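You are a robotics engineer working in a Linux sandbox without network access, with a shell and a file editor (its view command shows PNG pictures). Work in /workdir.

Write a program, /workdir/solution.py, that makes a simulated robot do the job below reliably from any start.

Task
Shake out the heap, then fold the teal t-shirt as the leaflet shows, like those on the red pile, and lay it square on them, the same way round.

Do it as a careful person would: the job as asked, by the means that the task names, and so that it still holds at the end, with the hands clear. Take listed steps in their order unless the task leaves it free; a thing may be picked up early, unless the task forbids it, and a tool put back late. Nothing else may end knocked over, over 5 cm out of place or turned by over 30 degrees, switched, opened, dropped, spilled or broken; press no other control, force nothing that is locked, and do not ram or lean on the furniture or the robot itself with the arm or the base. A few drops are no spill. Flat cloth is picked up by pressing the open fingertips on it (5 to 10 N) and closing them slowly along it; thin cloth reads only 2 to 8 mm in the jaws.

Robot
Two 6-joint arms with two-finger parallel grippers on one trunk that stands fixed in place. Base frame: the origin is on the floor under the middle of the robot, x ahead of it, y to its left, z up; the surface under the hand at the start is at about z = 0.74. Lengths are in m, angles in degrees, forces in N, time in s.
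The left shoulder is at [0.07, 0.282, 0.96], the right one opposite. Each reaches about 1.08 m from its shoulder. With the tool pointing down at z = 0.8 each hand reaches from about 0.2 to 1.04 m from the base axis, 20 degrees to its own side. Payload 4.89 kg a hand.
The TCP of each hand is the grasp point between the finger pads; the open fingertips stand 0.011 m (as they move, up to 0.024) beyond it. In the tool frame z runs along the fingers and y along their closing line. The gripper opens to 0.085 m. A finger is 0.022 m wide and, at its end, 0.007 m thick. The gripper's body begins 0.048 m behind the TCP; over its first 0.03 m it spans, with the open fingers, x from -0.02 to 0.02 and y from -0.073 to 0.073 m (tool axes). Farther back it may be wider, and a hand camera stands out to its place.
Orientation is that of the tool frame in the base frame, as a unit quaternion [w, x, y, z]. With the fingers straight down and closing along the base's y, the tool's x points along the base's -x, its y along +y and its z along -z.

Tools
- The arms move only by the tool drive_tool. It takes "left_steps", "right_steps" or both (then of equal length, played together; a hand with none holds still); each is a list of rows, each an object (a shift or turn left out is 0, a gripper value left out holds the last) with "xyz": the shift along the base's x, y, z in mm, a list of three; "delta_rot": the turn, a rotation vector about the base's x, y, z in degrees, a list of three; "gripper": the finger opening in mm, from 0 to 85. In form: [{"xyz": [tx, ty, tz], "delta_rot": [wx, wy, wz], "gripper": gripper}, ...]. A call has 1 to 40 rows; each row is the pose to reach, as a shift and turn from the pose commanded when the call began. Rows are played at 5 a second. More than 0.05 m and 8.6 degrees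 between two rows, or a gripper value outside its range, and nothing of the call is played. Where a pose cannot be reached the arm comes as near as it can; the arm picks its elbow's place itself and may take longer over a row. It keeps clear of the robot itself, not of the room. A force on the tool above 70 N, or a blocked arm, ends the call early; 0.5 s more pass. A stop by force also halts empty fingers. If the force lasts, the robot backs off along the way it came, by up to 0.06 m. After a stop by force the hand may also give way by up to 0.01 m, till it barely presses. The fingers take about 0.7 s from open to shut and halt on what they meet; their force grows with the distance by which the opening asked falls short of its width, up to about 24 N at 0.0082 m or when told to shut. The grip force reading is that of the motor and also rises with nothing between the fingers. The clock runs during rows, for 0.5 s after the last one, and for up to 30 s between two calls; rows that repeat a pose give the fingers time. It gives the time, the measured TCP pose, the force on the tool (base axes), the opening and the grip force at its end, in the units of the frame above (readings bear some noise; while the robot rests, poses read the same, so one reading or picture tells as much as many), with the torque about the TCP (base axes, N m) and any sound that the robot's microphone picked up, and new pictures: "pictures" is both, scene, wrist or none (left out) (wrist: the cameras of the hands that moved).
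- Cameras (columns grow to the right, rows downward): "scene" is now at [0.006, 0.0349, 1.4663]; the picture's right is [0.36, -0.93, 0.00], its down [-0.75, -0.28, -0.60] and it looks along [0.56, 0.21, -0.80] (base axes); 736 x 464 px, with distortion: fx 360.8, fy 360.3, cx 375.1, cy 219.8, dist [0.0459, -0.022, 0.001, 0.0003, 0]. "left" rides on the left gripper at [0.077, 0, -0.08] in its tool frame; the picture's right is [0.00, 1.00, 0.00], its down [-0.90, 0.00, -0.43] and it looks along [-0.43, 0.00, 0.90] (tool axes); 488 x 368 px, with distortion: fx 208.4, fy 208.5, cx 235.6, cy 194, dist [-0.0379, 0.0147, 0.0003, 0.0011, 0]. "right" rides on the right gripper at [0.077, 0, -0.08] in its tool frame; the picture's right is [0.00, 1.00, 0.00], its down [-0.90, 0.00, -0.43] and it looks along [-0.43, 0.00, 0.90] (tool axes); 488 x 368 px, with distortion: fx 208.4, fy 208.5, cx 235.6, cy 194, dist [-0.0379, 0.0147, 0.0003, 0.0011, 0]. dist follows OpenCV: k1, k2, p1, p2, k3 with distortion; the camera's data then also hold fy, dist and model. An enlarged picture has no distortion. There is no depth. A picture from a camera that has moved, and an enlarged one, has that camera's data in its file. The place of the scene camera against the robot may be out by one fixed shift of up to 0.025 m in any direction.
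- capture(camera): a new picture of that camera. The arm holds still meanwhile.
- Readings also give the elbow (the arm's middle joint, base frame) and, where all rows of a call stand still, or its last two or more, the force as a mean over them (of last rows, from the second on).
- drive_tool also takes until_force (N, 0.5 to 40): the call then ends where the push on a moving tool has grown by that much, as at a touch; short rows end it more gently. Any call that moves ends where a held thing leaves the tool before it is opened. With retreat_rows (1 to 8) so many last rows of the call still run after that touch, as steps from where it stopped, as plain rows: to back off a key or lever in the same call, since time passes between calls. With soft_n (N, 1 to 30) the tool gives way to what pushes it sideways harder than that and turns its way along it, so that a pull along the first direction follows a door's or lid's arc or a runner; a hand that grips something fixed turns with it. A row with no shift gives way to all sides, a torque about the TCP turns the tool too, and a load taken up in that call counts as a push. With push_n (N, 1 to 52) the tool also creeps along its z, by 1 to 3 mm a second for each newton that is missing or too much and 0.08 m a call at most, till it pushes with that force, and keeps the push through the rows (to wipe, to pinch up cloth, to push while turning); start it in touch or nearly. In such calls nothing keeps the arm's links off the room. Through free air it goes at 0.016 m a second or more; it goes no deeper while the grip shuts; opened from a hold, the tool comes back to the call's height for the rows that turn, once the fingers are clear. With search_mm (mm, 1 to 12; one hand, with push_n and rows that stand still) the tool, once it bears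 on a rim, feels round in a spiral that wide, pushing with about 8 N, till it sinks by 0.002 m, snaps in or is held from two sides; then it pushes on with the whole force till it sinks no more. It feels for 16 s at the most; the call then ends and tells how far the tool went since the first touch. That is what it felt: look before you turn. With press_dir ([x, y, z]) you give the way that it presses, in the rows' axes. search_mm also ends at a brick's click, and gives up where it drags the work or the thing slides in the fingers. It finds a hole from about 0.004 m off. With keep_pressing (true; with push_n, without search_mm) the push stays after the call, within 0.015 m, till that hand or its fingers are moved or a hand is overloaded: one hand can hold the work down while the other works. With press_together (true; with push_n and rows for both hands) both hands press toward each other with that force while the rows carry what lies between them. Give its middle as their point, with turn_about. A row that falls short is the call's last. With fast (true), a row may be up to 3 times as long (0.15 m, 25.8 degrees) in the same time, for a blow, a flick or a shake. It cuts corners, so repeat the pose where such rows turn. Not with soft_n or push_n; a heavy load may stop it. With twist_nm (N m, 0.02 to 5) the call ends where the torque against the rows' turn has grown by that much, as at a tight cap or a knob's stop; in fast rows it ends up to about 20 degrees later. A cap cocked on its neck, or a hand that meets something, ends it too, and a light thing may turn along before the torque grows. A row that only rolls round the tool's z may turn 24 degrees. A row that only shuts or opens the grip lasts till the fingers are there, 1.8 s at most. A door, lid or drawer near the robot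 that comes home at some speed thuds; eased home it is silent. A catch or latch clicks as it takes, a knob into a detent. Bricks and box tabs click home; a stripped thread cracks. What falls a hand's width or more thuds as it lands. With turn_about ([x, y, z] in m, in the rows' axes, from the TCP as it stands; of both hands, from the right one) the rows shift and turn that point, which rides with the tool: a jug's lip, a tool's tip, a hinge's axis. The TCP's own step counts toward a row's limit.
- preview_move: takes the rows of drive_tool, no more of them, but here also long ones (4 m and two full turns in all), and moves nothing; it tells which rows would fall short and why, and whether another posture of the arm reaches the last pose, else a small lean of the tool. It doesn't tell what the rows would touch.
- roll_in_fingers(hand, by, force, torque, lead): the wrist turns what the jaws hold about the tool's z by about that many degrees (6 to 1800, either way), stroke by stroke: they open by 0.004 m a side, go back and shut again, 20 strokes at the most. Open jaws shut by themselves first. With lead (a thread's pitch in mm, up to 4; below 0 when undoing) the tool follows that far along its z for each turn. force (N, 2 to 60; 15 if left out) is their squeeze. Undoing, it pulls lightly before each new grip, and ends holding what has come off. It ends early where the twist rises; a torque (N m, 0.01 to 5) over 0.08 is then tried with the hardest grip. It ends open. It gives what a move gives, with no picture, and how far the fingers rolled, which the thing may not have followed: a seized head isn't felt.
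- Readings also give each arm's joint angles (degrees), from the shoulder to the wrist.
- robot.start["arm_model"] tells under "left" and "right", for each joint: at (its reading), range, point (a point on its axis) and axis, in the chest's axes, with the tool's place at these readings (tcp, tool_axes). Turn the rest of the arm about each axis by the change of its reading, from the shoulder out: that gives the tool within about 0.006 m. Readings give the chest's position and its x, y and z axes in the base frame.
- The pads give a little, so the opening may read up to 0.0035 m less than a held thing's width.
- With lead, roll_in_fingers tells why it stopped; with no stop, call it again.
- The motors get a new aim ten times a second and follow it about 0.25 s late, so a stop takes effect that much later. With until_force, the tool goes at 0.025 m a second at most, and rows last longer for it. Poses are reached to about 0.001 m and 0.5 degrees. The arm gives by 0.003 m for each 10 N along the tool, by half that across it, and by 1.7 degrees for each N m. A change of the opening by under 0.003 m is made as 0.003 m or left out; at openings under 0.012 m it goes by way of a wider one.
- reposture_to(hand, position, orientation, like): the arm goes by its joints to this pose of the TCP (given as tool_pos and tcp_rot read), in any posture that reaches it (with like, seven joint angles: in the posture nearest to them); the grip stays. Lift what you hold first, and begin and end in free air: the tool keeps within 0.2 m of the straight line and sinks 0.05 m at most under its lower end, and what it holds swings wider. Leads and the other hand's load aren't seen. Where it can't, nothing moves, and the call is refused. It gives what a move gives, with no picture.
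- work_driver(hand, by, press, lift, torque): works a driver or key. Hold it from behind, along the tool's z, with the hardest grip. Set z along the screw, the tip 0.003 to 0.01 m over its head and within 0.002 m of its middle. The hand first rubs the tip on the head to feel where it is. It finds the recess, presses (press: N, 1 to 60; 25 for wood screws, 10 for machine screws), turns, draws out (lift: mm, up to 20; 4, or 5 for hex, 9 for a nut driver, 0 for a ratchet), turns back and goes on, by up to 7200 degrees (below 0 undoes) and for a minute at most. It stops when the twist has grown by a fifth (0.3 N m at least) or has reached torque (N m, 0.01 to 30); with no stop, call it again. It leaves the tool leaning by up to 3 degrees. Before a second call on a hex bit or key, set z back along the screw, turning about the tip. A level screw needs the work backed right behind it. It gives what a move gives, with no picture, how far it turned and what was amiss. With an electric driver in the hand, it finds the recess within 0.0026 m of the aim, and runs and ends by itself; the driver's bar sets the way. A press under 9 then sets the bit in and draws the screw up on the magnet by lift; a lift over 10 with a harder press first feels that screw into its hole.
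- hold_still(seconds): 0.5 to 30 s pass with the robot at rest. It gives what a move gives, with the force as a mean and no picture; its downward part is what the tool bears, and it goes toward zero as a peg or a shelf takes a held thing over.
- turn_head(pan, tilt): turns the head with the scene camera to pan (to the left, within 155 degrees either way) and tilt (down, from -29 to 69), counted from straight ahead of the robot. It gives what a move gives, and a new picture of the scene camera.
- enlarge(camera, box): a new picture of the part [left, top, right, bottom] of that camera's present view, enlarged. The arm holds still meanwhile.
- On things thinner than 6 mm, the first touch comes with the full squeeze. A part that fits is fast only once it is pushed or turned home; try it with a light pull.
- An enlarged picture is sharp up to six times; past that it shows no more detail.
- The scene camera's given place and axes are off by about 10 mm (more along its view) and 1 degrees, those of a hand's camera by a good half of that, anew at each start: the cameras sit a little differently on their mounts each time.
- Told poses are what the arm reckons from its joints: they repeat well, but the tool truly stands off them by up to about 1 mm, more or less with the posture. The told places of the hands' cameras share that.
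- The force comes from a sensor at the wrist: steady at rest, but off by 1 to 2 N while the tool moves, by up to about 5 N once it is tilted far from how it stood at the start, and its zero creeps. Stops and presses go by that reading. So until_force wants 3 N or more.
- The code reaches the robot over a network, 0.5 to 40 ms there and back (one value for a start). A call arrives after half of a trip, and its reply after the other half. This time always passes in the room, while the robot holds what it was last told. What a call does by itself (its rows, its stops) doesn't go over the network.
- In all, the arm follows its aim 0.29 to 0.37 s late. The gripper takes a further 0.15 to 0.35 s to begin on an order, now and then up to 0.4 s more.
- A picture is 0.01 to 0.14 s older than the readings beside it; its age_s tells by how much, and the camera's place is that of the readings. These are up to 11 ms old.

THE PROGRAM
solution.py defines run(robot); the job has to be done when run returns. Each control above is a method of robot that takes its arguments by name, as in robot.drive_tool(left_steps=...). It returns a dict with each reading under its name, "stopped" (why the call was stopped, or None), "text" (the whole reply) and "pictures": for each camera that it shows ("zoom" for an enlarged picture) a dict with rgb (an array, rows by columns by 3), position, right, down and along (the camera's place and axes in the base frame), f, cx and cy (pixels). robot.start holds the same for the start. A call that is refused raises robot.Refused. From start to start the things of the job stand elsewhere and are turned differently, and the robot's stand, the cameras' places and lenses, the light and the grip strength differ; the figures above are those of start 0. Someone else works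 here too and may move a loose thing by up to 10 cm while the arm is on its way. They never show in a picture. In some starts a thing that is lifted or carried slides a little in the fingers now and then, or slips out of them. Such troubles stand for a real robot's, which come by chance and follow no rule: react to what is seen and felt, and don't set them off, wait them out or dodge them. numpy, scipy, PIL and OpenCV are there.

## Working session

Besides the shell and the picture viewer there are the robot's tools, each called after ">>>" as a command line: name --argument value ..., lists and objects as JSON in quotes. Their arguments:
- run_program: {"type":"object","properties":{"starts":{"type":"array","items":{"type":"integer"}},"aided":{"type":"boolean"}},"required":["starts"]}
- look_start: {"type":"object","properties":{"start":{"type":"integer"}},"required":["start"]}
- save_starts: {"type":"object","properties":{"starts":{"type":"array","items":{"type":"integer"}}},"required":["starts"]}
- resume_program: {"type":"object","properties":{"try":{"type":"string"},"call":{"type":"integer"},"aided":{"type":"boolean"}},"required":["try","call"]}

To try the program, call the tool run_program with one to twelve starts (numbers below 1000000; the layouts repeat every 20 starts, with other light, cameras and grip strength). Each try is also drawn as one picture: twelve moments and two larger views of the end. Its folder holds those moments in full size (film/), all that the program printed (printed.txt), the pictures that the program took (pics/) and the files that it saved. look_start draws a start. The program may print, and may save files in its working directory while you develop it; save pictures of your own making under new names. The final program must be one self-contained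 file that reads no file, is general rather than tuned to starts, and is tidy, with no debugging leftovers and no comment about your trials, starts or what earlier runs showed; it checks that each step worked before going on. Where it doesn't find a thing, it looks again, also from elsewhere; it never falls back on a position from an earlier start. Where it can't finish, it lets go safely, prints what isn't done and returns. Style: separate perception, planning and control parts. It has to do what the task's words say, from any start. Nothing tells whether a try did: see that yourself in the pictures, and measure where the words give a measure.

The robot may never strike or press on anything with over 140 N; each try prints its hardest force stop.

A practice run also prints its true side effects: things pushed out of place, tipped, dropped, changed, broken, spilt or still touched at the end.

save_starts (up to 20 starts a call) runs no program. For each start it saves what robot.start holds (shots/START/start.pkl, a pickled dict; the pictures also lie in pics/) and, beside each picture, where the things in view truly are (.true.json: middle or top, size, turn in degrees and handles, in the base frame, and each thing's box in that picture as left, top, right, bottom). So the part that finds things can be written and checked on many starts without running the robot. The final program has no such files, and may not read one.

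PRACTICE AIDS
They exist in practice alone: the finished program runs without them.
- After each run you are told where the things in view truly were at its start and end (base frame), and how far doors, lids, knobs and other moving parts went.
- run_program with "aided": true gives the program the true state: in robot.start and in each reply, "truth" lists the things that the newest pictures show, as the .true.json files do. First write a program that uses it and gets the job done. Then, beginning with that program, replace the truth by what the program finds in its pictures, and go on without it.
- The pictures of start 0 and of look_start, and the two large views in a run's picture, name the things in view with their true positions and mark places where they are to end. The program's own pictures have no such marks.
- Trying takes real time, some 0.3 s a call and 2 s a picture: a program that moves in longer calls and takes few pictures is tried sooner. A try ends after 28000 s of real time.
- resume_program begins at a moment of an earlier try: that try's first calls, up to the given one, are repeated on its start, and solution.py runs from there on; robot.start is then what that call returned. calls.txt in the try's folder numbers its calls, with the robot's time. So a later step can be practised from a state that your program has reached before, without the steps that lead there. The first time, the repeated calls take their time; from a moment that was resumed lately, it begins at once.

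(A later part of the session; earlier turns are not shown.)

```bash
cd /workdir && sed -n 560,1130p solution.py
```

```text
    angle = cv2.minAreaRect(outline.astype(np.float32))[2]

    def scallop(trial):
        uv = Frame(outline.mean(0), trial).local(outline)
        uv = uv - middle_of(uv)
        front = uv[uv[:, 0] > 0]
        return front[:, 0].max() - np.median(front[np.abs(front[:, 1]) < 0.025, 0]) + 0.2 * np.ptp(uv[:, 0])

    return wrap(max((angle + 90 * k for k in range(4)), key=scallop))


def collar_points(outline, frame):
    """How far to the left the collar's left and right points lie on a folded shirt with this frame."""
    u, v = frame.local(outline).T
    across = np.arange(-0.1, 0.1, 0.002)
    front = np.array([u[np.abs(v - at) < 0.002].max(initial=0.0) for at in across])
    merit = 1.5 * front - ndimage.grey_opening(front, size=17)
    return np.array([across[np.argmax(merit - (np.abs(side * across - 0.043) > 0.036))] for side in (1, -1)])


def crease_share(view, packet):
    """The share of a packet's top that lies in dark creases, short of where a flat hem ends."""
    uv = np.stack(np.meshgrid(np.arange(0.025, 0.16, 0.001) - packet.length / 2,
                              np.arange(0.02, packet.width - 0.02, 0.001) - packet.width / 2), -1)
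    green = ndimage.gaussian_filter(view.sample(view.rgb[..., 1], packet.frame.world(uv), PACKET_TOP), 1.0)
    return np.mean(green < 0.75 * ndimage.grey_closing(green, size=15))


def hanging_depth(view, left, right):
    """How deep the shirt reaches below two points by which it hangs."""
    labels, count = ndimage.label(ndimage.binary_opening(teal_mask(view), iterations=2))
    if not count:
        return math.inf
    rays = view.rays(np.argwhere(labels == 1 + np.argmax(np.bincount(labels.ravel())[1:]))[::5, ::-1])
    normal = np.cross(left - right, UP)
    points = view.position + rays * ((left - view.position) @ normal / (rays @ normal))[:, None]
    return left[2] - points[:, 2].min()


def flaws(view, outlines, pile):
    """What is amiss with the shirt on the pile, from its outlines in several views and the last of these."""
    boxes = [fit_box(outline, pile.frame.angle) for outline in outlines]
    corners = np.mean([box.corners() for box in boxes], 0)
    size = np.mean([(box.length, box.width) for box in boxes], 0)
    left, right = np.mean([collar_points(outline, pile.frame) for outline in outlines], 0)
    bare = sum(map(area_of, blobs(view, red_mask(view), TABLE_Z + PILE_HEIGHT, 0.0)))
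    off = np.abs(pile.frame.turn_back(corners - pile.corners())).max()
    checks = {
        "its print does not show": print_share(view) < 0.04,
        "it is off the pile's edges": off > 0.022 or bare > 0.001,
        "its size is not the pile's": np.abs(size - PACKET_SIZE).max() > 0.022,
        "a part sticks out": np.mean([box.beyond(outline) for box, outline in zip(boxes, outlines)]) > 0.013,
        "its collar is not open in the middle": abs(left + right) / 2 > 0.012 or left - right < 0.07,
    }
    return [flaw for flaw, found in checks.items() if found]


# ---------------------------------------------------------------- planning: what the arms can do

SIDE = {"left": 1, "right": -1}
ARM_BASE = {hand: np.array([0.06, 0.42 * side]) for hand, side in SIDE.items()}
SHOULDER_Z = 0.96
HAND_CAMERA = np.array([0.077, 0.0, -0.08])  # in the tool frame
LEAST_STRETCH, FULL_STRETCH = 0.156, 0.806
ARM_CLEARANCE = 0.072  # from the middle of the wrist's links to an obstacle
HOVER = 0.08
REST = {hand: Pose(np.array([0.55, 0.29 * side, 1.2]), attitude()) for hand, side in SIDE.items()}
ASIDE = {hand: Pose(np.array([0.35, 0.7 * side, 1.2]), attitude()) for hand, side in SIDE.items()}
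SHOW_FINGERS = [((0.62, 0.36, 0.91), (0.38, -0.30, 0.91)), ((0.38, 0.34, 0.91), (0.36, -0.08, 0.91)),
                ((0.56, 0.34, 1.12), (0.60, 0.05, 0.91))]


def other(hand):
    return HANDS[1 - HANDS.index(hand)]


def over(xy, height):
    return at_height(xy, TABLE_Z + height)


def together(steps):
    """Turns a list of {hand: pose} into one way for each hand."""
    return {hand: [step[hand] for step in steps] for hand in steps[0]}


def wrist_links(hand, pose):
    """The middles of an arm's last links, from the fourth joint on, and the heading of its plane."""
    along = pose.rot.apply([0, 0, 1])
    wrist = pose.tcp - 0.242 * along
    reach = wrist[:2] - ARM_BASE[hand]
    out = heading(azimuth(reach) + SIDE[hand] * math.degrees(math.asin(min(1.0, 0.134 / np.hypot(*reach)))))
    fourth = wrist - 0.1 * unit(np.cross(along, at_height(left_of(out), 0)))
    aside = SIDE[hand] * at_height(left_of(out), 0)
    return np.array([fourth, fourth + 0.09 * aside, fourth + 0.15 * aside, wrist, pose.tcp - 0.12 * along]), out


def stretch(hand, pose):
    """How far an arm has to stretch between its second and fourth joints for a pose."""
    links, out = wrist_links(hand, pose)
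    return math.hypot((links[0, :2] - ARM_BASE[hand]) @ out, links[0, 2] - SHOULDER_Z)


def clearance(hand, pose, obstacle):
    return spatial.distance.cdist(wrist_links(hand, pose)[0], obstacle).min(initial=math.inf)


def within_reach(hand, pose, obstacle):
    """The same fingertips, with the wrist leant as little as the arm's reach and the room for it take."""
    directions = (azimuth(ARM_BASE[hand] - pose.tip[:2]), 180, 135, 90)
    for lean, toward in itertools.product(range(0, 61, 2), directions):
        leant = replace(pose, rot=attitude(0, lean, toward) * attitude().inv() * pose.rot)
        if stretch(hand, leant) < FULL_STRETCH and clearance(hand, leant, obstacle) > ARM_CLEARANCE:
            return leant
    raise Spoiled("a place was out of reach")


def way_to_rest(hand, pose, rest):
    """Up and away, unwinding the wrist the way it was wound."""
    yaw = wrap(azimuth(pose.rot.apply([-1, 0, 0])), azimuth(pose.tip[:2] - ARM_BASE[hand]))
    between = at_height(0.7 * pose.tip + 0.3 * rest.tip, max(1.03, pose.tip[2]))
    return [Pose(between, attitude(yaw / 2)), rest]


def showing_pose(hand, spot, eye):
    """Shut fingers at a spot, turned so that the head camera sees their tips from the side."""
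    ray = spot - eye
    steep = math.degrees(math.atan2(np.hypot(*ray[:2]), -ray[2]))
    return Pose(spot, attitude(azimuth(ray) - 90 * SIDE[hand], max(0.0, 60 - steep), azimuth(ray)), 0)


def viewing_pose(spot, yaw):
    """The hand camera right above a spot and looking down on it."""
    rot = attitude(yaw, 14, yaw)
    return Pose(at_height(spot, 1.13) - rot.apply(HAND_CAMERA - TIP * UP), rot, 85)


@dataclass
class Grasp:
    """A pinch at the cloth's edge: a point of the edge, the way out of the cloth, and the jaws."""
    edge: np.ndarray
    outward: np.ndarray
    about: float = 0.0  # of the two yaws that shut the jaws along `outward`, the one nearer to this
    width: float = 0.030
    rim: float = 0.006  # cloth left under the outer fingertip

    @property
    def yaw(self):
        return wrap(azimuth(self.outward) - 90, self.about, 180)

    @property
    def spot(self):
        return self.edge - self.outward * (self.rim + self.width / 2)

    @property
    def held(self):
        """The point of the cloth that comes under the inner fingertip."""
        return self.edge - self.outward * (self.rim + self.width)

    def pose(self, height):
        return Pose(over(self.spot, height), attitude(self.yaw), self.width * 1000)

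    def is_free(self, hand, scene, tried):
        """Whether the hand can get at the spot, and has not just failed there."""
        return (LEAST_STRETCH < stretch(hand, self.pose(0)) < FULL_STRETCH and scene.table.margin(self.edge) > 0
                and clearance(hand, self.pose(0), scene.obstacles) > ARM_CLEARANCE - 0.015
                and outside(scene.leaflet, self.spot) > 0.07 and outside(scene.pile, self.spot) > 0.025
                and all(np.linalg.norm(self.spot - spot) > 0.02 for spot in tried))


# ---------------------------------------------------------------- planning: shaking out

SHIRT_LENGTH = HALF_PATTERN["neck"][0]
SHIRT_DIAGONAL = 0.53
HEM_HOLD = 0.14
HEM_DEPTH = SHIRT_LENGTH - 0.02  # how deep the shirt hangs from its hem
DRAG = 0.04
LAY_STROKE = (0.014, 0.01)  # the fingertips' heights at the start and the end of a stroke


def corner_grasp(hand, outline, merit, scene, tried, yaw=0):
    """A pinch at the point of an outline with the most merit that the hand can get at, or None."""
    for tip in outline[np.argsort(-merit)[:len(outline) // 2]]:
        nearby = outline[np.linalg.norm(outline - tip, axis=1) < 0.04].mean(0)
        if np.linalg.norm(tip - nearby) < 0.002 or outside(outline, nearby) > 0:
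            continue
        grasp = Grasp(tip, unit(tip - nearby), azimuth(tip - ARM_BASE[hand]) / 2 - SIDE[hand] * yaw, 0.036, 0.010)
        if grasp.is_free(hand, scene, tried):
            return grasp
    return None


def far_end(hand, outline, point, scene, tried):
    return corner_grasp(hand, outline, np.linalg.norm(outline - point[:2], axis=1), scene, tried)


def two_corners(outline, scene, tried):
    """Pinches at the corner that stands out farthest from the robot and at the end opposite it, or None."""
    aside = outline[:, 1] - middle_of(outline)[1]
    merit = outline[:, 0] + 0.5 * np.abs(aside)
    hand = "left" if aside[np.argmax(merit)] > 0 else "right"
    first = corner_grasp(hand, outline, merit, scene, tried)
    second = first and far_end(other(hand), outline, first.edge, scene, tried)
    if not second or (first.spot - second.spot)[1] * SIDE[hand] < 0.15:
        return None
    return {hand: first, other(hand): second}


def hem_corners(outline, corner, scene, tried):
    """Pinches at a corner of the hem and at where the hem must end, or None."""
    ends = sorted(corner.world([[0, 0], [2 * HALF_PATTERN["hem"][1] + 0.02, 0]]), key=lambda xy: -xy[1])
    grasps = {hand: corner_grasp(hand, outline, -np.linalg.norm(outline - end, axis=1), scene, tried, 60)
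              for hand, end in zip(HANDS, ends)}
    if all(grasps.values()):
        gap = grasps["left"].spot - grasps["right"].spot
        if gap[1] > 0.05 and 0.2 < np.linalg.norm(gap) < 0.34:
            return grasps
    return None


def sleeve_ends(outline, angle, scene, tried):
    """Pinches at the two sides of the chest of a roughly spread shirt with this heading, or None."""
    along = outline @ heading(angle)
    below = along < along.max() - 0.13
    grasps = {hand: corner_grasp(hand, outline, side * outline[:, 1] - below, scene, tried)
              for hand, side in SIDE.items()}
    return grasps if all(grasps.values()) and grasps["left"].spot[1] - grasps["right"].spot[1] > 0.2 else None


def hem_grasps(hem, apart):
    """Two pinches on a hem, `apart` to either side of its middle, with the hand cameras outward."""
    across = left_of(heading(wrap(hem.angle, 0, 180)))
    return {hand: Grasp(hem.origin + side * apart * across, -heading(hem.angle), -90 * side)
            for hand, side in SIDE.items()}


def spread_line(scene):
    """The y at which the spread shirt lies clear of the pile and the leaflet."""
    return min(max(scene.left_of_things(0.285, 0.25), 0.05), scene.table.left - 0.28)


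def near_end(scene):
    """The x at which the spread shirt begins."""
    return max(scene.table.near + 0.035, 0.29)


def hem_line(scene, onward):
    """The x at which the hem is let go after a lay away from the robot (onward 1) or toward it (-1)."""
    if onward > 0:
        ridge = scene.leaflet_face[np.argmax(scene.leaflet_face @ [0, 1, 1])]
        nearest = max(scene.table.near, 0.2) + HEM_DEPTH + DRAG
        return max(nearest, min(near_end(scene) + HEM_DEPTH, ridge[0] - 0.07))
    base_x, base_y = ARM_BASE["left"]
    clear_of_base = base_x + math.sqrt(max(0.0, 0.27 ** 2 - (base_y - spread_line(scene) - HEM_HOLD) ** 2))
    return max(near_end(scene) + 0.02, clear_of_base + 0.045)


def trail_way(scene):
    """Lifts the shirt by one point, then lays it down in a long trail across the table."""
    x = max(scene.table.near + 0.24, 0.45)
    end = min(max(scene.left_of_things(0.04, -1.0), -0.14) + SHIRT_DIAGONAL + 0.03, scene.table.left - 0.07)
    return [Pose(over((x, end - back * SHIRT_DIAGONAL), rise * SHIRT_DIAGONAL + 0.03), attitude())
            for back, rise in ((0.96, 1.05), (0.94, 0.9), (0.47, 0.37), (0.0, 0.0))]


def curtain(x, y, height, span, yaw):
    """Both hands side by side, `span` apart; each is turned outward by `yaw`."""
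    return {hand: Pose(over((x, y + side * span / 2), height), attitude(-yaw * side)) for hand, side in SIDE.items()}


def lay_steps(start, end, y, depth, span, yaw):
    """Lets cloth that hangs `depth` deep touch down at x = start and draws it out to x = end."""
    return [curtain(start + share * (end - start), y, rise * depth + 0.022, span, yaw)
            for share, rise in ((0.0, 1.02), (0.14, 0.87), (0.55, 0.38), (0.93, 0.02), (1.0, 0.0))]


def hem_lay_ways(x, onward, span, scene):
    """Rests the sleeves on the shirt's back first, so that they come on top when it is laid on its front."""
    y, end = spread_line(scene), hem_line(scene, onward)
    back = [curtain(x + onward * ahead, y, rise * HEM_DEPTH + 0.022, span, 90)
            for ahead, rise in ((0.14, 1.02), (-0.14, 0.4), (-0.16, 0.75))]
    return together(back), together(lay_steps(end - onward * (HEM_DEPTH + DRAG), end, y, HEM_DEPTH, span, 90))


def stroke_way(start, end, yaw, heights):
    """Shut fingers pass just over the cloth, which lays down whatever stands up."""
    places = [(start, 0.06), (start, heights[0]), (end, heights[1]), (end + 0.01 * unit(end - start), 0.07)]
    return [Pose(over(xy, height), attitude(yaw), 0) for xy, height in places]


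def hem_stroke_ways(hem, apart, heights):
    """Strokes outward over a hem that has been let go, which unroll it; its frame heads into the cloth."""
    return {hand: stroke_way(grasp.edge - 0.085 * grasp.outward, grasp.edge + 0.005 * grasp.outward, grasp.yaw, heights)
            for hand, grasp in hem_grasps(hem, apart).items()}


# ---------------------------------------------------------------- planning: folding

HEM_FLAP, COLLAR_PART = 0.21, 0.238  # the shirt's length to either side of the last fold
HEM_APART = 0.074
# The way of a fold as shares of its travel, of the flap's width (for the height) and of the wrist's lean.
FOLD_ARC = [(0.15, 0.3, 0.0), (0.35, 0.62, 0.2), (0.5, 0.75, 0.45), (0.7, 0.6, 0.7), (0.88, 0.3, 0.9), (1.0, 0.0, 1.0)]
FOLDING_Y = 0.10  # both hands reach the left side of a shirt that lies no farther left
SLEEVE_STROKE, CUFF_STROKE = (0.011, 0.009), (0.018, 0.014)  # before and after a side is folded in
HEM_STROKES = [(0.033, 0.025), (0.03, 0.021)]


def right_side(angle):
    """The side (+1 its left, -1 its right) that a shirt with this heading has on the robot's right."""
    return -1 if abs(wrap(angle)) < 90 else 1


def folding_shift(shirt, scene):
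    """How to draw the shirt once its right side is folded in, or None.

    That brings the other side into both hands' reach, and unrolls a sleeve that lies tucked under it.
    """
    x, y = shirt.frame.world([SHIRT_LENGTH / 2, 0])
    goal = max(scene.left_of_things(0.13, 0.182), FOLDING_Y - (0.16 if shirt.tucked else 0.04))
    if y < max(goal + 0.02, goal if shirt.tucked else FOLDING_Y):
        return None
    return np.array([min(0.0, near_end(scene) + SHIRT_LENGTH / 2 - x), goal - y])


@dataclass
class Flap:
    """A pinched part of the shirt and the line that it is folded over."""
    grasp: Grasp
    line: Frame  # heads across the fold line, the way the flap goes
    short: float  # what the bend and the pinch take up
    lean: float
    height: float

    def mirrored(self, xy):
        return self.line.world(self.line.local(xy) * [-1, 1])

    @property
    def outward(self):
        return self.mirrored(self.grasp.edge + self.grasp.outward) - self.mirrored(self.grasp.edge)

    @property
    def turn(self):
        return wrap(azimuth(self.outward) - azimuth(self.grasp.outward), 0, 180)

    def way(self):
        """Over the fold line in an arc; the jaws turn to the mirror image of their line."""
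        radius = -self.line.local(self.grasp.held)[0]
        travel = self.line.turn([2 * radius - self.short, 0])
        return [Pose(over(self.grasp.spot + travel * share, rise * radius + self.height * share),
                     attitude(self.grasp.yaw + self.turn * share, self.lean * tilt, azimuth(self.outward)), 0)
                for share, rise, tilt in FOLD_ARC]

    def stroke(self, heights):
        edge = self.mirrored(self.grasp.edge)
        return stroke_way(edge - 0.07 * self.outward, edge + 0.005 * self.outward, self.grasp.yaw + self.turn, heights)


def sleeve_frame(shirt, side):
    """Lies on the armhole and heads along the sleeve's middle line."""
    return Frame(shirt.frame.world([0.34, 0.15 * side]), shirt.frame.angle + 113 * side)


def sleeve_stroke_way(shirt, side):
    """A stroke outward over a sleeve, which turns back a cuff that lies folded over."""
    sleeve = sleeve_frame(shirt, side)
    return stroke_way(*sleeve.world([[-0.02, 0], [0.11, 0]]), wrap(sleeve.angle - 90, 0, 180), SLEEVE_STROKE)


def cuff_grasp(shirt, side):
    """A pinch where the outline crosses the sleeve's middle line."""
    sleeve = sleeve_frame(shirt, side)
    out, aside = sleeve.local(shirt.outline).T
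    k = np.argmin(np.abs(aside) + (out < -0.05))
    along = unit(np.subtract(*shirt.outline.take([k + 8, k - 8], axis=0, mode="wrap")))
    return Grasp(shirt.outline[k], left_of(along) * np.sign(left_of(along) @ heading(sleeve.angle)))


def slack_in(shirt):
    """How much narrower than its pattern the spread shirt lies; the side folds draw that out again."""
    return max(0.0, 2 * HALF_PATTERN["hem"][1] - shirt.half_width(1) - shirt.half_width(-1))


def side_fold_line(shirt, side, second, slack):
    """The first line is measured from the shirt's middle, the second from the first fold."""
    v = 2 * FOLD_V - shirt.half_width(-side) - 0.45 * slack if second else FOLD_V - 0.25 * slack
    return Frame(shirt.frame.world([0, side * v]), shirt.frame.angle - 90 * side)


def side_flaps(shirt, side, line):
    """The cuff's and the hem corner's flap by hand; the hand on that side takes the farther one."""
    corner = shirt.corners["hem", side] + shirt.frame.turn([0.016, 0])
    sleeve = Flap(cuff_grasp(shirt, side), line, 0.014, 25, 0.02)
    hem = Flap(Grasp(corner, shirt.frame.turn([0, side])), line, 0.006, 15, 0.02)
    own = "left" if shirt.frame.turn([0, side])[1] > 0 else "right"
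    sleeve_hand = own if sleeve.grasp.edge[0] > hem.grasp.edge[0] else other(own)
    return {sleeve_hand: sleeve, other(sleeve_hand): hem}


def hem_fold_line(strip):
    return Frame(strip.frame.world([strip.ends()[1] - COLLAR_PART, 0]), strip.frame.angle)


def hem_flaps(strip):
    middle = strip.frame.local((strip.corners["hem", 1] + strip.corners["hem", -1]) / 2)[1]
    hem = Frame(strip.frame.world([strip.ends()[0], middle]), strip.frame.angle)
    return {hand: Flap(grasp, hem_fold_line(strip), 0.004, 8, 0.026)
            for hand, grasp in hem_grasps(hem, HEM_APART).items()}


def release_way(pose, onward):
    """Strokes on over the tab that was held, so that it falls flat."""
    return [pose.moved(at_height(reach * onward, rise))
            for reach, rise in ((0.02, 0.006), (0.045, 0.016), (0.045, 0.06))]


# ---------------------------------------------------------------- planning: turning over

TWIST_LAG, TWIST_BACK = 13.0, 10.0  # how far a packet lags behind the fingers that turn it, and its top twists
SCOOP_LEAN, SCOOP_SKEW, SCOOP_OPENING = 54.0, 15.0, 0.042
SCOOP_INSIDE = (-0.005, -0.001, 0.003, 0.006)  # the lower fingertip's way in under the packet's edge
SCOOP_U = 0.16  # from the packet's folded end
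LAY_HEIGHT, LAY_SKEW = 0.02, 10.0  # how the fingers stand over the pile at the end of the lay
LAY_END = 0.11  # from the pile's middle to its folded end
# How far ahead of the pile's folded end the hands begin the lay, and where their wrists lean; the best first.
LAY_CHOICES = list(itertools.product((0.015, 0.025, 0.04, 0.06), (75, 65, 55, 45)))
BODY_MARGIN = 0.015  # the room that a lay must leave toward the robot's own body
COLLAR_POINTS = np.array([0.047, -0.047])  # to the left of the pile's middle line
SMOOTHING = [(0.078, 1.1), (0.025, 0.6)]  # where along the pile the front is drawn, and by what share
SMOOTHING_HEIGHT = 0.017


def turning_angle(y):
    """The packet's heading at which both wrists are farthest from their limits."""
    return 180.5 + 115 * y


def turning_place(scene):
    """Where the packet has room on both sides, with its collar toward the robot."""
    y = max(scene.left_of_things(0.245, 0.16), 0.03)
    return Frame(np.array([max(0.555, scene.table.near + 0.2), y]), turning_angle(y))


def swing_way(start, goal):
    """Open fingers turn the packet beyond the goal, since it lags, and then back, which untwists its top."""
    turn, shift = wrap(goal.angle - start.angle, 90), goal.origin - start.origin
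    beyond, back = (np.clip(turn / 30, -1, 1) * angle for angle in (TWIST_LAG, TWIST_BACK))
    shares = np.linspace(0, 1, 2 + int(max(abs(turn + beyond) / 8, np.linalg.norm(shift) / 0.015)))
    steps = [(share, share * (turn + beyond)) for share in shares]
    steps += [(1, turn + beyond - share * back) for share in (0, 0.5, 1, 1)]
    return [Pose(over(start.origin + share * shift, 0.002), attitude(40 - turn / 2 + yaw), 85) for share, yaw in steps]


def is_placed(packet, scene):
    goal = turning_place(scene)
    return abs(wrap(goal.angle - packet.frame.angle)) < 8 and np.linalg.norm(goal.origin - packet.frame.origin) < 0.025


def side_hold(frame, hand, u, v, height, roll, toward):
    """Fingers that point in from a packet's side and are rolled about themselves: 0 before the turn, 180 after."""
    side = SIDE[hand]
    return Pose(over(frame.world([u, side * v]), height),
                attitude(frame.angle - side * (180 - roll), SCOOP_LEAN, frame.angle + side * toward), 0)


@dataclass
class Scoop:
    """A grip on a packet's side by its faces: the lower finger slides under it along the table."""
    packet: Box
    hand: str

    @property
    def frame(self):
        """Lies on the folded end and heads away from the collar."""
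        return Frame(self.packet.frame.world([-self.packet.length / 2, 0]), wrap(self.packet.frame.angle - 180))

    def pose(self, inside, height, opening=SCOOP_OPENING):
        """The pose with the lower fingertip `inside` the edge and `height` over the table."""
        side, middle = SIDE[self.hand], self.packet.frame
        skew = SCOOP_SKEW + side * wrap(turning_angle(middle.origin[1]) - middle.angle)
        edge = side_hold(self.frame, self.hand, -SCOOP_U, self.packet.width / 2, height, skew, 90 + skew)
        inward = at_height(-heading(self.frame.angle + side * (90 + skew)), 0)
        up = inward * math.cos(math.radians(SCOOP_LEAN)) + UP * math.sin(math.radians(SCOOP_LEAN))
        shorter = edge.rot.apply([0, 0, 0.013 * (opening / 0.085) ** 2.2])
        return edge.moved(inward * inside + up * (opening / 2 + 0.007) + shorter, opening * 1000)

    def approach(self):
        angle, side = self.frame.angle, SIDE[self.hand]
        halfway = attitude(angle - 90 * side, SCOOP_LEAN / 2, angle + 90 * side)
        return [replace(self.pose(-0.03, 0.16), rot=halfway), self.pose(-0.015, 0.06)]

    def way_in(self, floor):
        return [self.pose(inside, floor) for inside in SCOOP_INSIDE]


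@dataclass
class Hold:
    """The packet between both hands: half their distance, and how deep it hangs from them."""
    half: float
    depth: float

    def poses(self, frame, u, height, roll, toward):
        return {hand: side_hold(frame, hand, u, self.half, height, roll, toward) for hand in HANDS}

    def lift(self, frame):
        """Raises the collar end until the packet hangs."""
        d, skew = self.depth + 0.01, SCOOP_SKEW
        steps = [(-0.88 * d, 0.38 * d, skew + 15, 90 + 0.8 * skew), (-0.66 * d, 0.75 * d, skew + 35, 90 + 0.5 * skew),
                 (-0.46 * d, 1.05 * d, 70, 90), (-0.46 * d, d + PILE_HEIGHT + 0.05, 90, 90)]
        return together([self.poses(frame, *step) for step in steps])

    def touching(self, frame, ahead, toward, above=0.0):
        """The folded end hangs down on the pile's."""
        return self.poses(frame, ahead - LAY_END, PILE_HEIGHT + self.depth - 0.005 + above, 185, toward)

    def carry_and_lay(self, pile, ahead, toward):
        """The way to over the pile, and the way on which the packet rolls down toward the pile's collar."""
        beside = Frame(pile.origin + [0.12, 0.16], pile.angle)
        end = self.depth - LAY_END
        steps = [(ahead + 0.027 - LAY_END, PILE_HEIGHT + self.depth - 0.025, 180, toward + 3),
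                 (end - 0.022, PILE_HEIGHT + LAY_HEIGHT + 0.025, 180 - LAY_SKEW, 90 - LAY_SKEW),
                 (end, PILE_HEIGHT + LAY_HEIGHT, 180 - LAY_SKEW, 90 - LAY_SKEW)]
        return (together([self.touching(frame, ahead, toward, 0.02) for frame in (beside, pile)]),
                together([self.touching(pile, ahead, toward), *(self.poses(pile, *step) for step in steps)]))


def smoothing_ways(pile, points):
    """Fingertips on the shoulders, then on the chest, draw the collar's points to their places."""
    ways = {hand: [] for hand in HANDS}
    for hand, point, goal in zip(HANDS, points, COLLAR_POINTS):
        start = np.clip(SIDE[hand] * point + 0.015, 0.04, 0.07)
        travel = np.clip(SIDE[hand] * (goal - point), -0.025, 0.025)
        for u, share in SMOOTHING:
            end = start + share * travel
            ways[hand] += [side_hold(pile.frame, hand, u, v, PILE_HEIGHT + SMOOTHING_HEIGHT + rise, 180, 90)
                           for v, rise in ((start, 0.045), (start, 0), (start, 0), (end, 0), (end, 0), (end, 0.045))]
    return ways


# ---------------------------------------------------------------- control: arms and cameras

class Arms:
    """Moves the two hands through poses given in the base frame."""

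    def __init__(self, robot):
        self.robot = robot
        self.reading = robot.start
        self.obstacles = np.zeros((0, 3))  # points that the wrists keep clear of

    def pose(self, hand):
        w, x, y, z = self.reading[hand + "_tcp_rot"]
        rot = Rotation.from_quat([x, y, z, w])
        return Pose(np.array(self.reading[hand + "_tool_pos"]) + rot.apply([0, 0, TIP]), rot)

    def holds(self, hand, least=0.0006):
        return least < self.reading[hand + "_opening"] < 0.018

    def check_hold(self, hands, when):
        if not all(self.holds(hand) for hand in hands):
            raise Spoiled(f"the shirt was not in the fingers {when}")

    def _steps(self, tracks):
        steps = {}
        for hand, track in tracks.items():
            now, rows = self.pose(hand), []
            for pose in track:
                rows.append({"xyz": ((pose.tcp - now.tcp) * 1000).tolist(),
                             "delta_rot": (pose.rot * now.rot.inv()).as_rotvec(degrees=True).tolist()})
                if pose.grip is not None:
                    rows[-1]["gripper"] = float(pose.grip)
            steps[hand + "_steps"] = rows
        return steps
```

```bash
cd /workdir && sed -n 1130,1705p solution.py
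```

```text
    def play(self, tracks, **options):
        """Plays one pose a row; False if the robot stopped early."""
        for first in range(0, len(next(iter(tracks.values()))), 40):
            part = {hand: track[first:first + 40] for hand, track in tracks.items()}
            try:
                self.reading = self.robot.drive_tool(**self._steps(part), **options)
            except self.robot.Refused as refusal:
                raise Spoiled(f"a move was refused: {refusal}") from refusal
            if self.reading["stopped"]:
                return False
        return True

    def tracks(self, ways, stride, twist):
        """Rows that lead the hands together through their waypoints in even steps."""
        now = {hand: self.pose(hand) for hand in ways}
        tracks = {hand: [] for hand in ways}
        for goals in zip(*ways.values()):
            goals = dict(zip(ways, goals))
            turns = {hand: (goals[hand].rot * now[hand].rot.inv()).as_rotvec() for hand in ways}
            count = max(1, *(math.ceil(max(np.linalg.norm(goals[hand].tcp - now[hand].tcp) / stride,
                                           math.degrees(np.linalg.norm(turns[hand])) / twist) - 1e-6)
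                             for hand in ways))
            for hand, goal in goals.items():
                for share in np.arange(1, count + 1) / count:
                    tracks[hand].append(Pose(now[hand].tip + share * (goal.tip - now[hand].tip),
                                             Rotation.from_rotvec(share * turns[hand]) * now[hand].rot, goal.grip))
            now = goals
        return tracks

    def reachable(self, ways):
        return {hand: [within_reach(hand, pose, self.obstacles) for pose in (way if isinstance(way, list) else [way])]
                for hand, way in ways.items()}

    def could_follow(self, ways):
        """Asks the robot, without moving, whether the hands can go through these waypoints."""
        reply = self.robot.preview_move(**self._steps(self.tracks(self.reachable(ways), 0.08, 20.0)))
        return not any(f"{hand} hand would fall short" in reply for hand in ways)

    def attempt(self, ways, speed):
        """Goes through waypoints at about `speed` m/s; True if the last ones were reached."""
        ways = self.reachable(ways)
        fast = speed > 0.225
        tracks = self.tracks(ways, speed / 5, 20.0 if fast else 8.0)
        return self.play(tracks, fast=fast) and all(self.is_at(hand, way[-1]) for hand, way in ways.items())

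    def move(self, ways, speed):
        if not self.attempt(ways, speed):
            raise Spoiled("a hand did not get where it had to go")

    def is_at(self, hand, goal):
        now = self.pose(hand)
        return np.linalg.norm(now.tip - goal.tip) < 0.015 and (now.rot * goal.rot.inv()).magnitude() < 0.15

    def rise(self, hands, height, speed=0.3):
        self.attempt({hand: self.pose(hand).moved(height * UP) for hand in hands}, speed)

    def rest(self, hands=HANDS, poses=REST):
        """Both hands at once; if they block each other, the one that has crossed over goes first."""
        away = [hand for hand in hands if not self.is_at(hand, poses[hand])]
        if not away or self.attempt({hand: way_to_rest(hand, self.pose(hand), poses[hand]) for hand in away}, 0.65):
            return
        order = sorted(hands, key=lambda hand: SIDE[hand] * self.pose(hand).tip[1])
        for hand in order[1:]:
            self.attempt({hand: ASIDE[hand]}, 0.4)
        for hand in order:
            self.attempt({hand: poses[hand]}, 0.4)

    def set_grip(self, hands, opening):
        self.play({hand: [replace(self.pose(hand), grip=opening)] for hand in hands})

    def pinch(self, widths, force=7.5):
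        """Presses the open fingertips on the cloth and shuts them along it."""
        self.play({hand: [replace(self.pose(hand), grip=grip) for grip in (width, width, 0)]
                   for hand, width in widths.items()}, push_n=force, press_dir=[0, 0, -1])

    def tauten(self, widest, step, slack):
        """Draws the hands apart until the cloth between them pulls, then eases off; gives their distance."""
        gap = self.pose("left").tip - self.pose("right").tip
        apart = at_height(unit(gap[:2]), 0)
        shifts = np.arange(step, max(2 * step, (widest - np.linalg.norm(gap)) / 2), step)
        self.play({hand: [self.pose(hand).moved(side * shift * apart) for shift in shifts]
                   for hand, side in SIDE.items()}, until_force=3)
        self.play({hand: [self.pose(hand).moved(-side * slack * apart)] for hand, side in SIDE.items()})
        return np.linalg.norm(self.pose("left").tip - self.pose("right").tip)

    def shake(self, hands, swing):
        self.play({hand: [within_reach(hand, self.pose(hand).moved(share * np.array(swing)), self.obstacles)
                          for share in (1, -0.7, 1, -0.7, 0, 0)] for hand in hands}, fast=True)
        self.check_hold(hands, "after shaking")


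class Eyes:
    """The head camera, calibrated on the robot's own fingertips, and the hand cameras."""

    def __init__(self, robot):
        self.robot = robot
        self.error = np.zeros(6)
        self.wide = None

    def aim(self, pan):
        self.wide = self.robot.turn_head(pan=pan, tilt=50)["pictures"]["scene"]

    def whole(self):
        return View(self.robot.capture(camera="scene")["pictures"]["scene"], self.error)

    def around(self, points):
        box = View(self.wide, self.error).box_around(points)
        return View(self.robot.enlarge(camera="scene", box=box)["pictures"]["zoom"], self.error)

    def from_hand(self, hand):
        return View(self.robot.capture(camera=hand)["pictures"][hand])

    def calibrate(self, arms):
        sightings, self.error = [], np.zeros(6)
        for spots in 2 * SHOW_FINGERS:
            if len(sightings) >= 5:
                break
            arms.attempt({hand: showing_pose(hand, np.array(spot), self.wide["position"])
                          for hand, spot in zip(HANDS, spots)}, 0.6)
            arms.set_grip(HANDS, 0)
            for hand in HANDS:
                pose = arms.pose(hand)
                view = self.around(pose.tip + 0.07 * np.vstack([np.eye(3), -np.eye(3)]))
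                found = find_fingertip(view, pose)
                if found:
                    sightings.append((view.picture, pose, *found))
        if len(sightings) < 3:
            raise Trouble("the head camera does not see the fingertips")
        self.error = fit_mount_error(sightings)


# ---------------------------------------------------------------- control: the job

MOST_STEPS = 70
MOST_LAYS = 6  # in a row, before the shirt is shaken out from the beginning
MOST_TURNS = 4  # times that it is laid on the pile
MOST_SMOOTHINGS = 4
HEAD_PANS = (3, 28, -22)
FLAT_MISFIT = 0.018
PACKET_LEAST, PACKET_MOST = (0.21, 0.165), (0.262, 0.203)  # its length and width before it is turned over
ROLLED_SHARE, CREASED_SHARE = 0.017, 0.03  # creases that call for another stroke, and for folding anew
RELEASE_OPENING = 22


class Job:
    """Looks at the shirt before each step, and does what its shape then calls for."""

    def __init__(self, robot):
        self.arms, self.eyes = Arms(robot), Eyes(robot)
        self.scene = None
        self.view = None
        self.pile = None      # the pile's rectangle as the hand camera measured it
        self.folds = 0        # folds begun since the shirt lay flat
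        self.heading = 0.0    # where its collar points
        self.slack = 0.0      # how loosely it lay before the first fold
        self.lays = []        # by which holds it was laid since it was last a heap or folded
        self.stroked = []     # the sides whose sleeve was stroked since it was last laid
        self.strokes = []     # strokes over the folded-up hem that are still allowed
        self.turns = 0        # times that it was laid on the pile
        self.failures = 0     # spoiled steps in a row
        self.tried = []       # spots that were pinched since the shirt was last lifted
        self.done = False

    def do(self):
        self.survey()
        for _ in range(MOST_STEPS):
            try:
                self.step()
                self.failures, self.tried = 0, []
            except Spoiled:
                self.failures += 1
                self.let_go()
            if self.done:
                return
        raise Trouble("too many steps went wrong")

    def step(self):
        outline = self.look(PACKET_TOP if self.folds == 3 else FLAT_TOP)
        shape = self.recognise(outline)
        if shape is None or self.failures >= 3:
            self.shake_out(outline)
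        elif self.folds < 2:
            self.fold_side(shape)
        elif self.folds == 2:
            self.fold_hem(shape)
        elif self.strokes and crease_share(self.view, shape) > ROLLED_SHARE:
            self.stroke_hem(Frame(shape.frame.world([-shape.length / 2, 0]), shape.frame.angle))
        elif not is_placed(shape, self.scene):
            self.swing_round(shape)
        elif not self.pile:
            self.measure_pile()
        else:
            self.turn_onto_pile(shape)

    def recognise(self, outline):
        """The shirt's neat shape after the last fold or, if that did not come off, before it; else None."""
        for self.folds in sorted({self.folds, max(self.folds - 1, 0), 0}, reverse=True):
            shape = self.as_packet(outline) if self.folds == 3 else self.as_flat(outline)
            if shape:
                self.heading = shape.frame.angle
                return shape
        return None

    def as_flat(self, outline):
        right = right_side(self.heading)
        shirt = fit_pattern(outline, [right, -right][:self.folds], [self.heading] if self.folds else (0, 180))
        if self.folds:
            return shirt if shirt.misfit < FLAT_MISFIT + 0.004 else None
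        right = right_side(shirt.frame.angle)
        flat = shirt.misfit < FLAT_MISFIT and not (right in shirt.tucked and right in self.stroked)
        return shirt if flat and abs(wrap(shirt.frame.angle, 0, 180)) < 20 and print_share(self.view) < 0.005 else None

    def as_packet(self, outline):
        packet = fit_box(outline, self.heading)
        size = np.array([packet.length, packet.width])
        square = (size > PACKET_LEAST).all() and (size < PACKET_MOST).all() and packet.beyond(outline) < 0.015
        return packet if square and (self.strokes or crease_share(self.view, packet) < CREASED_SHARE) else None

    # ---- looking

    def survey(self):
        """Finds the table, the leaflet, the pile and the shirt, from other head poses if need be."""
        for pan in HEAD_PANS:
            self.eyes.aim(pan)
            self.eyes.calibrate(self.arms)
            for poses in (REST, ASIDE):
                self.arms.rest(poses=poses)
                view = self.eyes.whole()
                table = find_table(view)
                scene = Scene(table, find_leaflet(view, table), find_pile(view, table))
                if scene.pile is not None and find_shirt(view, scene, TABLE_Z) is not None:
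                    self.scene, self.pile = scene, None
                    return
        raise Trouble("the teal shirt or the red pile is nowhere in sight")

    def look(self, height=FLAT_TOP, hands=HANDS):
        """The shirt's outline as it lies now, seen with the given hands out of the way."""
        self.arms.rest(hands)
        view = self.eyes.whole()
        if len(hands) == 2:
            self.update_scene(view)
        rough = find_shirt(view, self.scene, TABLE_Z + height)
        if rough is not None:
            self.view = self.eyes.around([over(xy + margin, 0) for xy in rough[::5] for margin in (-0.04, 0.04)])
            outline = find_shirt(self.view, self.scene, TABLE_Z + height)
            return rough if outline is None else outline
        self.let_go()
        self.survey()
        raise Spoiled("the shirt was out of sight")

    def update_scene(self, view):
        table, pile = self.scene.table, find_pile(view, self.scene.table)
        if pile is None or area_of(pile) < 0.03:
            pile = self.scene.pile
        if spatial.distance.directed_hausdorff(pile, self.scene.pile)[0] > 0.008:
            self.pile = None
        self.scene = Scene(table, find_leaflet(view, table), pile)
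        self.arms.obstacles = self.scene.obstacles

    def measure(self, spot, mask, height):
        """Outlines of a colour's patch near a spot, from the right hand's camera turned both ways."""
        outlines = []
        for yaw in (-80, 100):
            pose = viewing_pose(spot, yaw)
            self.arms.move({"right": [replace(pose, rot=attitude(10)), pose] if yaw > 0 else pose}, 0.6)
            self.view = self.eyes.from_hand("right")
            found = [o for o in blobs(self.view, mask(self.view), TABLE_Z + height, 0.015)
                     if np.linalg.norm(o.mean(0) - spot) < 0.16]
            if not found:
                raise Spoiled("the hand camera did not see the top of the pile")
            outlines.append(found[0])
        return outlines

    def measure_pile(self):
        outlines = self.measure(middle_of(self.scene.pile), red_mask, PILE_HEIGHT - 0.01)
        self.pile = Box(mean_frame([fit_box(o, collar_heading(o)).frame for o in outlines]), *PACKET_SIZE)

    # ---- taking and leaving

    def pinch(self, grasps, height):
        """Gives the hands whose pinch came up empty."""
        self.arms.move({hand: grasp.pose(HOVER) for hand, grasp in grasps.items()}, 0.5)
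        self.arms.move({hand: grasp.pose(height) for hand, grasp in grasps.items()}, 0.15)
        self.arms.pinch({hand: grasp.width * 1000 for hand, grasp in grasps.items()})
        return [hand for hand in grasps if not self.arms.holds(hand)]

    def take(self, grasps):
        """Pinches crumpled cloth; where the fingers come up empty, once more, wider and farther in."""
        self.tried += [grasp.spot for grasp in grasps.values()]
        empty = self.pinch(grasps, 0.005)
        if empty:
            self.arms.rise(empty, HOVER)
            self.pinch({hand: replace(grasps[hand], width=0.05, rim=grasps[hand].rim + 0.012) for hand in empty}, 0.002)
        self.arms.check_hold(grasps, "after a pinch")

    def take_by_top(self, hand, spot):
        """Comes down on a heap until it bears, and grips what is under the fingers."""
        self.arms.move({hand: Pose(over(spot, 0.16), attitude(), 50)}, 0.5)
        self.arms.move({hand: Pose(over(spot, 0.07), attitude(), 50)}, 0.2)
        self.arms.play({hand: [Pose(over(spot, height), attitude()) for height in (0.035, 0.0)]}, until_force=3)
        self.arms.set_grip([hand], 0)
        self.arms.check_hold([hand], "after a grip on the heap")

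    def leave(self, hands):
        self.arms.set_grip(hands, 45)
        self.arms.rise(hands, 0.1)

    def let_go(self):
        """Sets down whatever the hands hold on the free part of the table, and clears away."""
        holding = [hand for hand in HANDS if self.arms.holds(hand)]
        tips = np.array([self.arms.pose(hand).tip for hand in holding])
        if holding and self.scene and tips[:, 2].max() > TABLE_Z + 0.05:
            self.arms.rest([hand for hand in HANDS if hand not in holding], ASIDE)
            shift = at_height([self.scene.table.near + 0.25, spread_line(self.scene)] - tips.mean(0)[:2], 0)
            self.arms.attempt({hand: self.arms.pose(hand).moved(shift + max(0, 0.98 - tip[2]) * UP)
                               for hand, tip in zip(holding, tips)}, 0.2)
            self.arms.attempt({hand: replace(self.arms.pose(hand), tip=over(self.arms.pose(hand).tip, 0.08))
                               for hand in holding}, 0.2)
        low = [hand for hand in HANDS if self.arms.pose(hand).tip[2] < 0.95]
        self.arms.set_grip(HANDS, 45)
        if low:
            self.arms.rise(low, 0.1, 0.2)
            self.arms.rest(low)
        self.arms.rest()

    # ---- shaking out

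    def shake_out(self, outline):
        """One round of shaking and laying, by the best hold that the shirt offers.

        Hung by its sleeves, the shirt frees its hem; hung by its hem, it can be laid flat on its front.
        """
        self.folds, self.stroked = 0, []
        after_hem = self.lays[-1:] == ["hem"]
        spread = area_of(outline) > 0.055 and len(self.lays) < MOST_LAYS
        hem = find_hem(outline) if spread or not after_hem else None
        corner = find_hem_corner(self.view, outline)
        if spread and after_hem and (grasps := sleeve_ends(outline, self.heading, self.scene, self.tried)):
            self.lay_by_corners(grasps)
        elif hem and abs(wrap(hem.angle, 0, 180)) < 50 and self.are_free(grasps := hem_grasps(hem, HEM_HOLD)):
            self.lay_by_hem(grasps)
        elif spread and corner and (grasps := hem_corners(outline, corner, self.scene, self.tried)):
            self.lay_by_hem(grasps)
        elif spread and (grasps := two_corners(outline, self.scene, self.tried)):
            self.lay_by_corners(grasps)
        else:
            self.lays = []
            self.find_two_ends(outline)
            self.lay_by_corners()

    def are_free(self, grasps):
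        return all(grasp.is_free(hand, self.scene, self.tried) for hand, grasp in grasps.items())

    def trail(self, hand):
        """Lifts what the hand holds, shakes it, and lays it down drawn out."""
        top, *down = trail_way(self.scene)
        start = self.arms.pose(hand).tip
        self.arms.move({hand: [Pose(over(0.7 * start + 0.3 * top.tip, 0.33), attitude()), top]}, 0.35)
        self.arms.shake([hand], (0, 0, -0.055))
        self.arms.move({hand: down}, 0.3)
        self.arms.check_hold([hand], "at the end of a trail")
        self.tried = []

    def take_far_end(self, hand, outline, point):
        grasp = far_end(hand, outline, point, self.scene, self.tried)
        if not grasp:
            raise Spoiled("no end of the shirt was in reach")
        self.take({hand: grasp})

    def find_two_ends(self, outline):
        """What trails farthest behind a held point is a corner: gets one such into each hand."""
        centre = outline.mean(0)
        hand = "left" if centre[1] > -0.1 else "right"
        if hand == "right":
            self.arms.rest(["left"], ASIDE)
        self.take_by_top(hand, centre)
        self.trail(hand)
        held = self.arms.pose(hand).tip
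        self.leave([hand])
        self.arms.rest([hand])
        self.take_far_end("left", self.look(), held)
        self.trail("left")
        self.take_far_end("right", self.look(hands=["right"]), self.arms.pose("left").tip)

    def hang(self, x, depth, widest, yaw):
        """Raises the shirt between both hands, draws it taut and shakes it; gives the hands' distance."""
        span = np.linalg.norm(self.arms.pose("left").tip - self.arms.pose("right").tip) - 0.02
        self.arms.rise(HANDS, 0.08, 0.22)
        self.arms.move(curtain(x, spread_line(self.scene), depth + 0.07, min(span, widest - 0.05), yaw), 0.3)
        span = self.arms.tauten(widest, 0.005, 0.008)
        self.arms.shake(HANDS, (0.04, 0, 0.04))
        return span

    def lay_by_corners(self, grasps=None):
        """Hangs the shirt by two points, which the hands may hold already, and lays it down toward the robot."""
        if grasps:
            self.take(grasps)
        depth, end = 0.34, max(self.scene.table.near + 0.07, 0.35)
        span = self.hang(end + 0.6 * depth, depth, SHIRT_DIAGONAL, 0)
        self.arms.move(together(lay_steps(end + depth + DRAG, end, spread_line(self.scene), depth, span, 0)), 0.3)
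        self.leave(HANDS)
        self.lays.append("corners")

    def lay_by_hem(self, grasps):
        """Hangs the shirt by its hem, sees which way it faces, and lays it on its front."""
        x, y = near_end(self.scene) + 0.22, spread_line(self.scene)
        self.take(grasps)
        span = self.hang(x, HEM_DEPTH, 2 * HEM_HOLD + 0.02, 90)
        self.view = self.eyes.around([over((x, y + aside), height)
                                      for aside in (-0.27, 0.27) for height in (0.04, 0.52)])
        onward = -1 if print_share(self.view) > 0.008 else 1
        for ways in hem_lay_ways(x, onward, span, self.scene):
            self.arms.move(ways, 0.3)
        self.arms.check_hold(HANDS, "when it was laid down")
        self.arms.set_grip(HANDS, RELEASE_OPENING)
        self.arms.move({hand: release_way(self.arms.pose(hand), np.array([onward, 0])) for hand in HANDS}, 0.15)
        self.heading = azimuth([-onward, 0])
        self.lays.append("hem")
        hem = Frame(np.array([hem_line(self.scene, onward) + 0.02 * onward, y]), self.heading)
        self.stroke(hem_stroke_ways(hem, HEM_HOLD - 0.01, LAY_STROKE))

    def stroke(self, ways):
        self.arms.move({hand: way[0] for hand, way in ways.items()}, 0.4)
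        self.arms.move(ways, 0.12)

    # ---- folding

    def fold(self, flaps, height, least):
        """Pinches again where the jaws read less than `least`, which means that layers are missing."""
        thin = list(flaps)
        for again in (False, True):
            if again:
                self.arms.set_grip(thin, 30)
            self.pinch({hand: flaps[hand].grasp for hand in thin}, height)
            thin = [hand for hand in thin if not self.arms.holds(hand, least)]
            if not thin:
                break
        self.arms.check_hold(flaps, "after a pinch")
        self.folds, self.lays = self.folds + 1, []
        self.arms.move({hand: flap.way() for hand, flap in flaps.items()}, 0.17)
        self.arms.check_hold(flaps, "at the end of a fold")
        self.arms.set_grip(flaps, RELEASE_OPENING)
        self.arms.move({hand: release_way(self.arms.pose(hand), heading(flap.line.angle))
                        for hand, flap in flaps.items()}, 0.12)

    def fold_side(self, shirt):
        """Folds in the side on the robot's right first; the other once both hands can reach it."""
        right = right_side(shirt.frame.angle)
        side = -right if self.folds else right
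        if self.folds and (shift := folding_shift(shirt, self.scene)) is not None:
            self.draw_right(shirt, right, shift)
        elif side in shirt.tucked and side not in self.stroked:
            self.stroked.append(side)
            self.stroke({"left" if self.folds else "right": sleeve_stroke_way(shirt, side)})
        else:
            self.slack = self.slack if self.folds else slack_in(shirt)
            flaps = side_flaps(shirt, side, side_fold_line(shirt, side, self.folds, self.slack))
            self.fold(flaps, 0.005, 0.001)
            hand, sleeve = next(iter(flaps.items()))
            self.arms.move({hand: sleeve.stroke(CUFF_STROKE)}, 0.12)

    def draw_right(self, shirt, side, shift):
        """Presses on the folded right side with both hands and draws the shirt toward it."""
        spots = sorted((shirt.frame.world([u, 0.055 * side]) for u in (0.11, 0.33)), key=lambda xy: xy[0])
        poses = {hand: Pose(over(spot, 0.006), attitude(), 25) for hand, spot in zip(HANDS, spots)}
        self.arms.move({hand: pose.moved(HOVER * UP, 25) for hand, pose in poses.items()}, 0.5)
        self.arms.move(poses, 0.15)
        steps = np.linspace(np.zeros(3), at_height(shift, 0), 10)
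        self.arms.play({hand: [self.arms.pose(hand).moved(step) for step in steps] for hand in HANDS}, push_n=4)
        self.arms.rise(HANDS, HOVER)

    def fold_hem(self, strip):
        self.strokes = list(HEM_STROKES)
        self.fold(hem_flaps(strip), 0.007, 0.0029)
        self.stroke_hem(hem_fold_line(strip))

    def stroke_hem(self, fold_line):
        hem = Frame(fold_line.world([HEM_FLAP, 0]), fold_line.angle + 180)
        self.stroke(hem_stroke_ways(hem, HEM_APART, self.strokes.pop(0)))

    # ---- turning over

    def swing_round(self, packet):
        """Presses the open fingers on the packet and turns it on the table till both hands can scoop it."""
        goal = turning_place(self.scene)
        way = swing_way(packet.frame, goal)
        self.arms.move({"right": way[0].moved(HOVER * UP, 85)}, 0.5)
        self.arms.move({"right": way[0]}, 0.15)
        self.heading, self.strokes = goal.angle, []
        self.arms.play({"right": way}, push_n=4)
        self.arms.rise(["right"], HOVER)

    def scoop_up(self, packet):
        scoops = {hand: Scoop(packet, hand) for hand in HANDS}
        self.arms.move({hand: scoop.approach() for hand, scoop in scoops.items()}, 0.5)
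        self.arms.move({hand: scoop.pose(-0.015, 0.006) for hand, scoop in scoops.items()}, 0.15)
        self.arms.play({hand: [scoop.pose(-0.015, -0.006)] for hand, scoop in scoops.items()}, until_force=3)
        touch = np.mean([self.arms.pose(hand).tip[2] - scoop.pose(0, 0).tip[2] for hand, scoop in scoops.items()])
        height = np.clip(touch + 0.0007, -0.001, 0.002)
        self.arms.play({hand: scoop.way_in(height) for hand, scoop in scoops.items()})
        self.arms.set_grip(HANDS, 0)
        self.arms.check_hold(HANDS, "after scooping")
        half = self.arms.tauten(packet.width - 0.02, 0.0015, 0.003) / 2
        frame = scoops["left"].frame
        return frame, Hold(half, -np.mean([frame.local(self.arms.pose(hand).tip)[0] for hand in HANDS]))

    def check_hanging(self, hold):
        """A layer that the fingers have missed unfolds and hangs down."""
        tips = [self.arms.pose(hand).tip for hand in HANDS]
        view = self.eyes.around([tip + [0, aside, rise]
                                 for tip in tips for aside in (-0.1, 0.1) for rise in (0.1, -0.3)])
        if hanging_depth(view, *tips) > hold.depth + 0.045:
            raise Spoiled("the shirt came unfolded")

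    def choose_lay(self, hold):
        """The best carry and lay that keep the hands clear of the robot's own shoulder."""
        for ahead, toward in LAY_CHOICES:
            carry, lay = hold.carry_and_lay(self.pile.frame, ahead - BODY_MARGIN, toward)
            if self.arms.could_follow({hand: carry[hand] + lay[hand] for hand in HANDS}):
                return hold.carry_and_lay(self.pile.frame, ahead, toward)
        raise Trouble("the hands cannot get over the pile")

    def turn_onto_pile(self, packet):
        frame, hold = self.scoop_up(packet)
        self.folds = 0
        self.arms.move(hold.lift(frame), 0.2)
        self.check_hanging(hold)
        carry, lay = self.choose_lay(hold)
        self.arms.move(carry, 0.22)
        self.arms.check_hold(HANDS, "over the pile")
        self.arms.move(lay, 0.13)
        self.slip_out()
        self.inspect(self.smooth())

    def slip_out(self):
        """Draws the loosened fingers out sideways."""
        self.arms.set_grip(HANDS, RELEASE_OPENING)
        outward = {hand: heading(self.pile.frame.angle + side * (90 - LAY_SKEW)) for hand, side in SIDE.items()}
        ways = {hand: [self.arms.pose(hand).moved(at_height(reach * way, rise))
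                       for reach, rise in ((0.05, 0.004), (0.06, 0.06))] for hand, way in outward.items()}
        if not self.arms.attempt(ways, 0.06):
            self.arms.move(ways, 0.06)

    def smooth(self):
        """Spreads the gathered front until the collar lies open in the middle; gives the shirt's last outlines."""
        points = 0.7 * COLLAR_POINTS
        for _ in range(MOST_SMOOTHINGS):
            ways = smoothing_ways(self.pile, points)
            self.arms.move({hand: [way[0].moved(0.04 * UP, 0), way[0]] for hand, way in ways.items()}, 0.4)
            self.arms.move(ways, 0.1)
            self.arms.rest()
            outlines = self.measure(self.pile.frame.origin, teal_mask, PILE_HEIGHT + 0.016)
            self.arms.rest()
            points = np.mean([collar_points(outline, self.pile.frame) for outline in outlines], 0)
            if points[0] - points[1] > 0.083 and abs(points.mean()) < 0.008:
                break
        return outlines

    def inspect(self, outlines):
        """A shirt with a flaw is shaken out and folded anew; the last time, it is left as it lies."""
        self.turns += 1
        found = " and ".join(flaws(self.view, outlines, self.pile))
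        if found:
            raise (Spoiled if self.turns < MOST_TURNS else Trouble)(found)
        self.done = True


def run(robot):
    job = Job(robot)
    try:
        job.do()
    except Trouble as trouble:
        with contextlib.suppress(Trouble):
            job.let_go()
        print(f"Not done: the shirt does not lie neatly folded on the pile, since {trouble}.")
```

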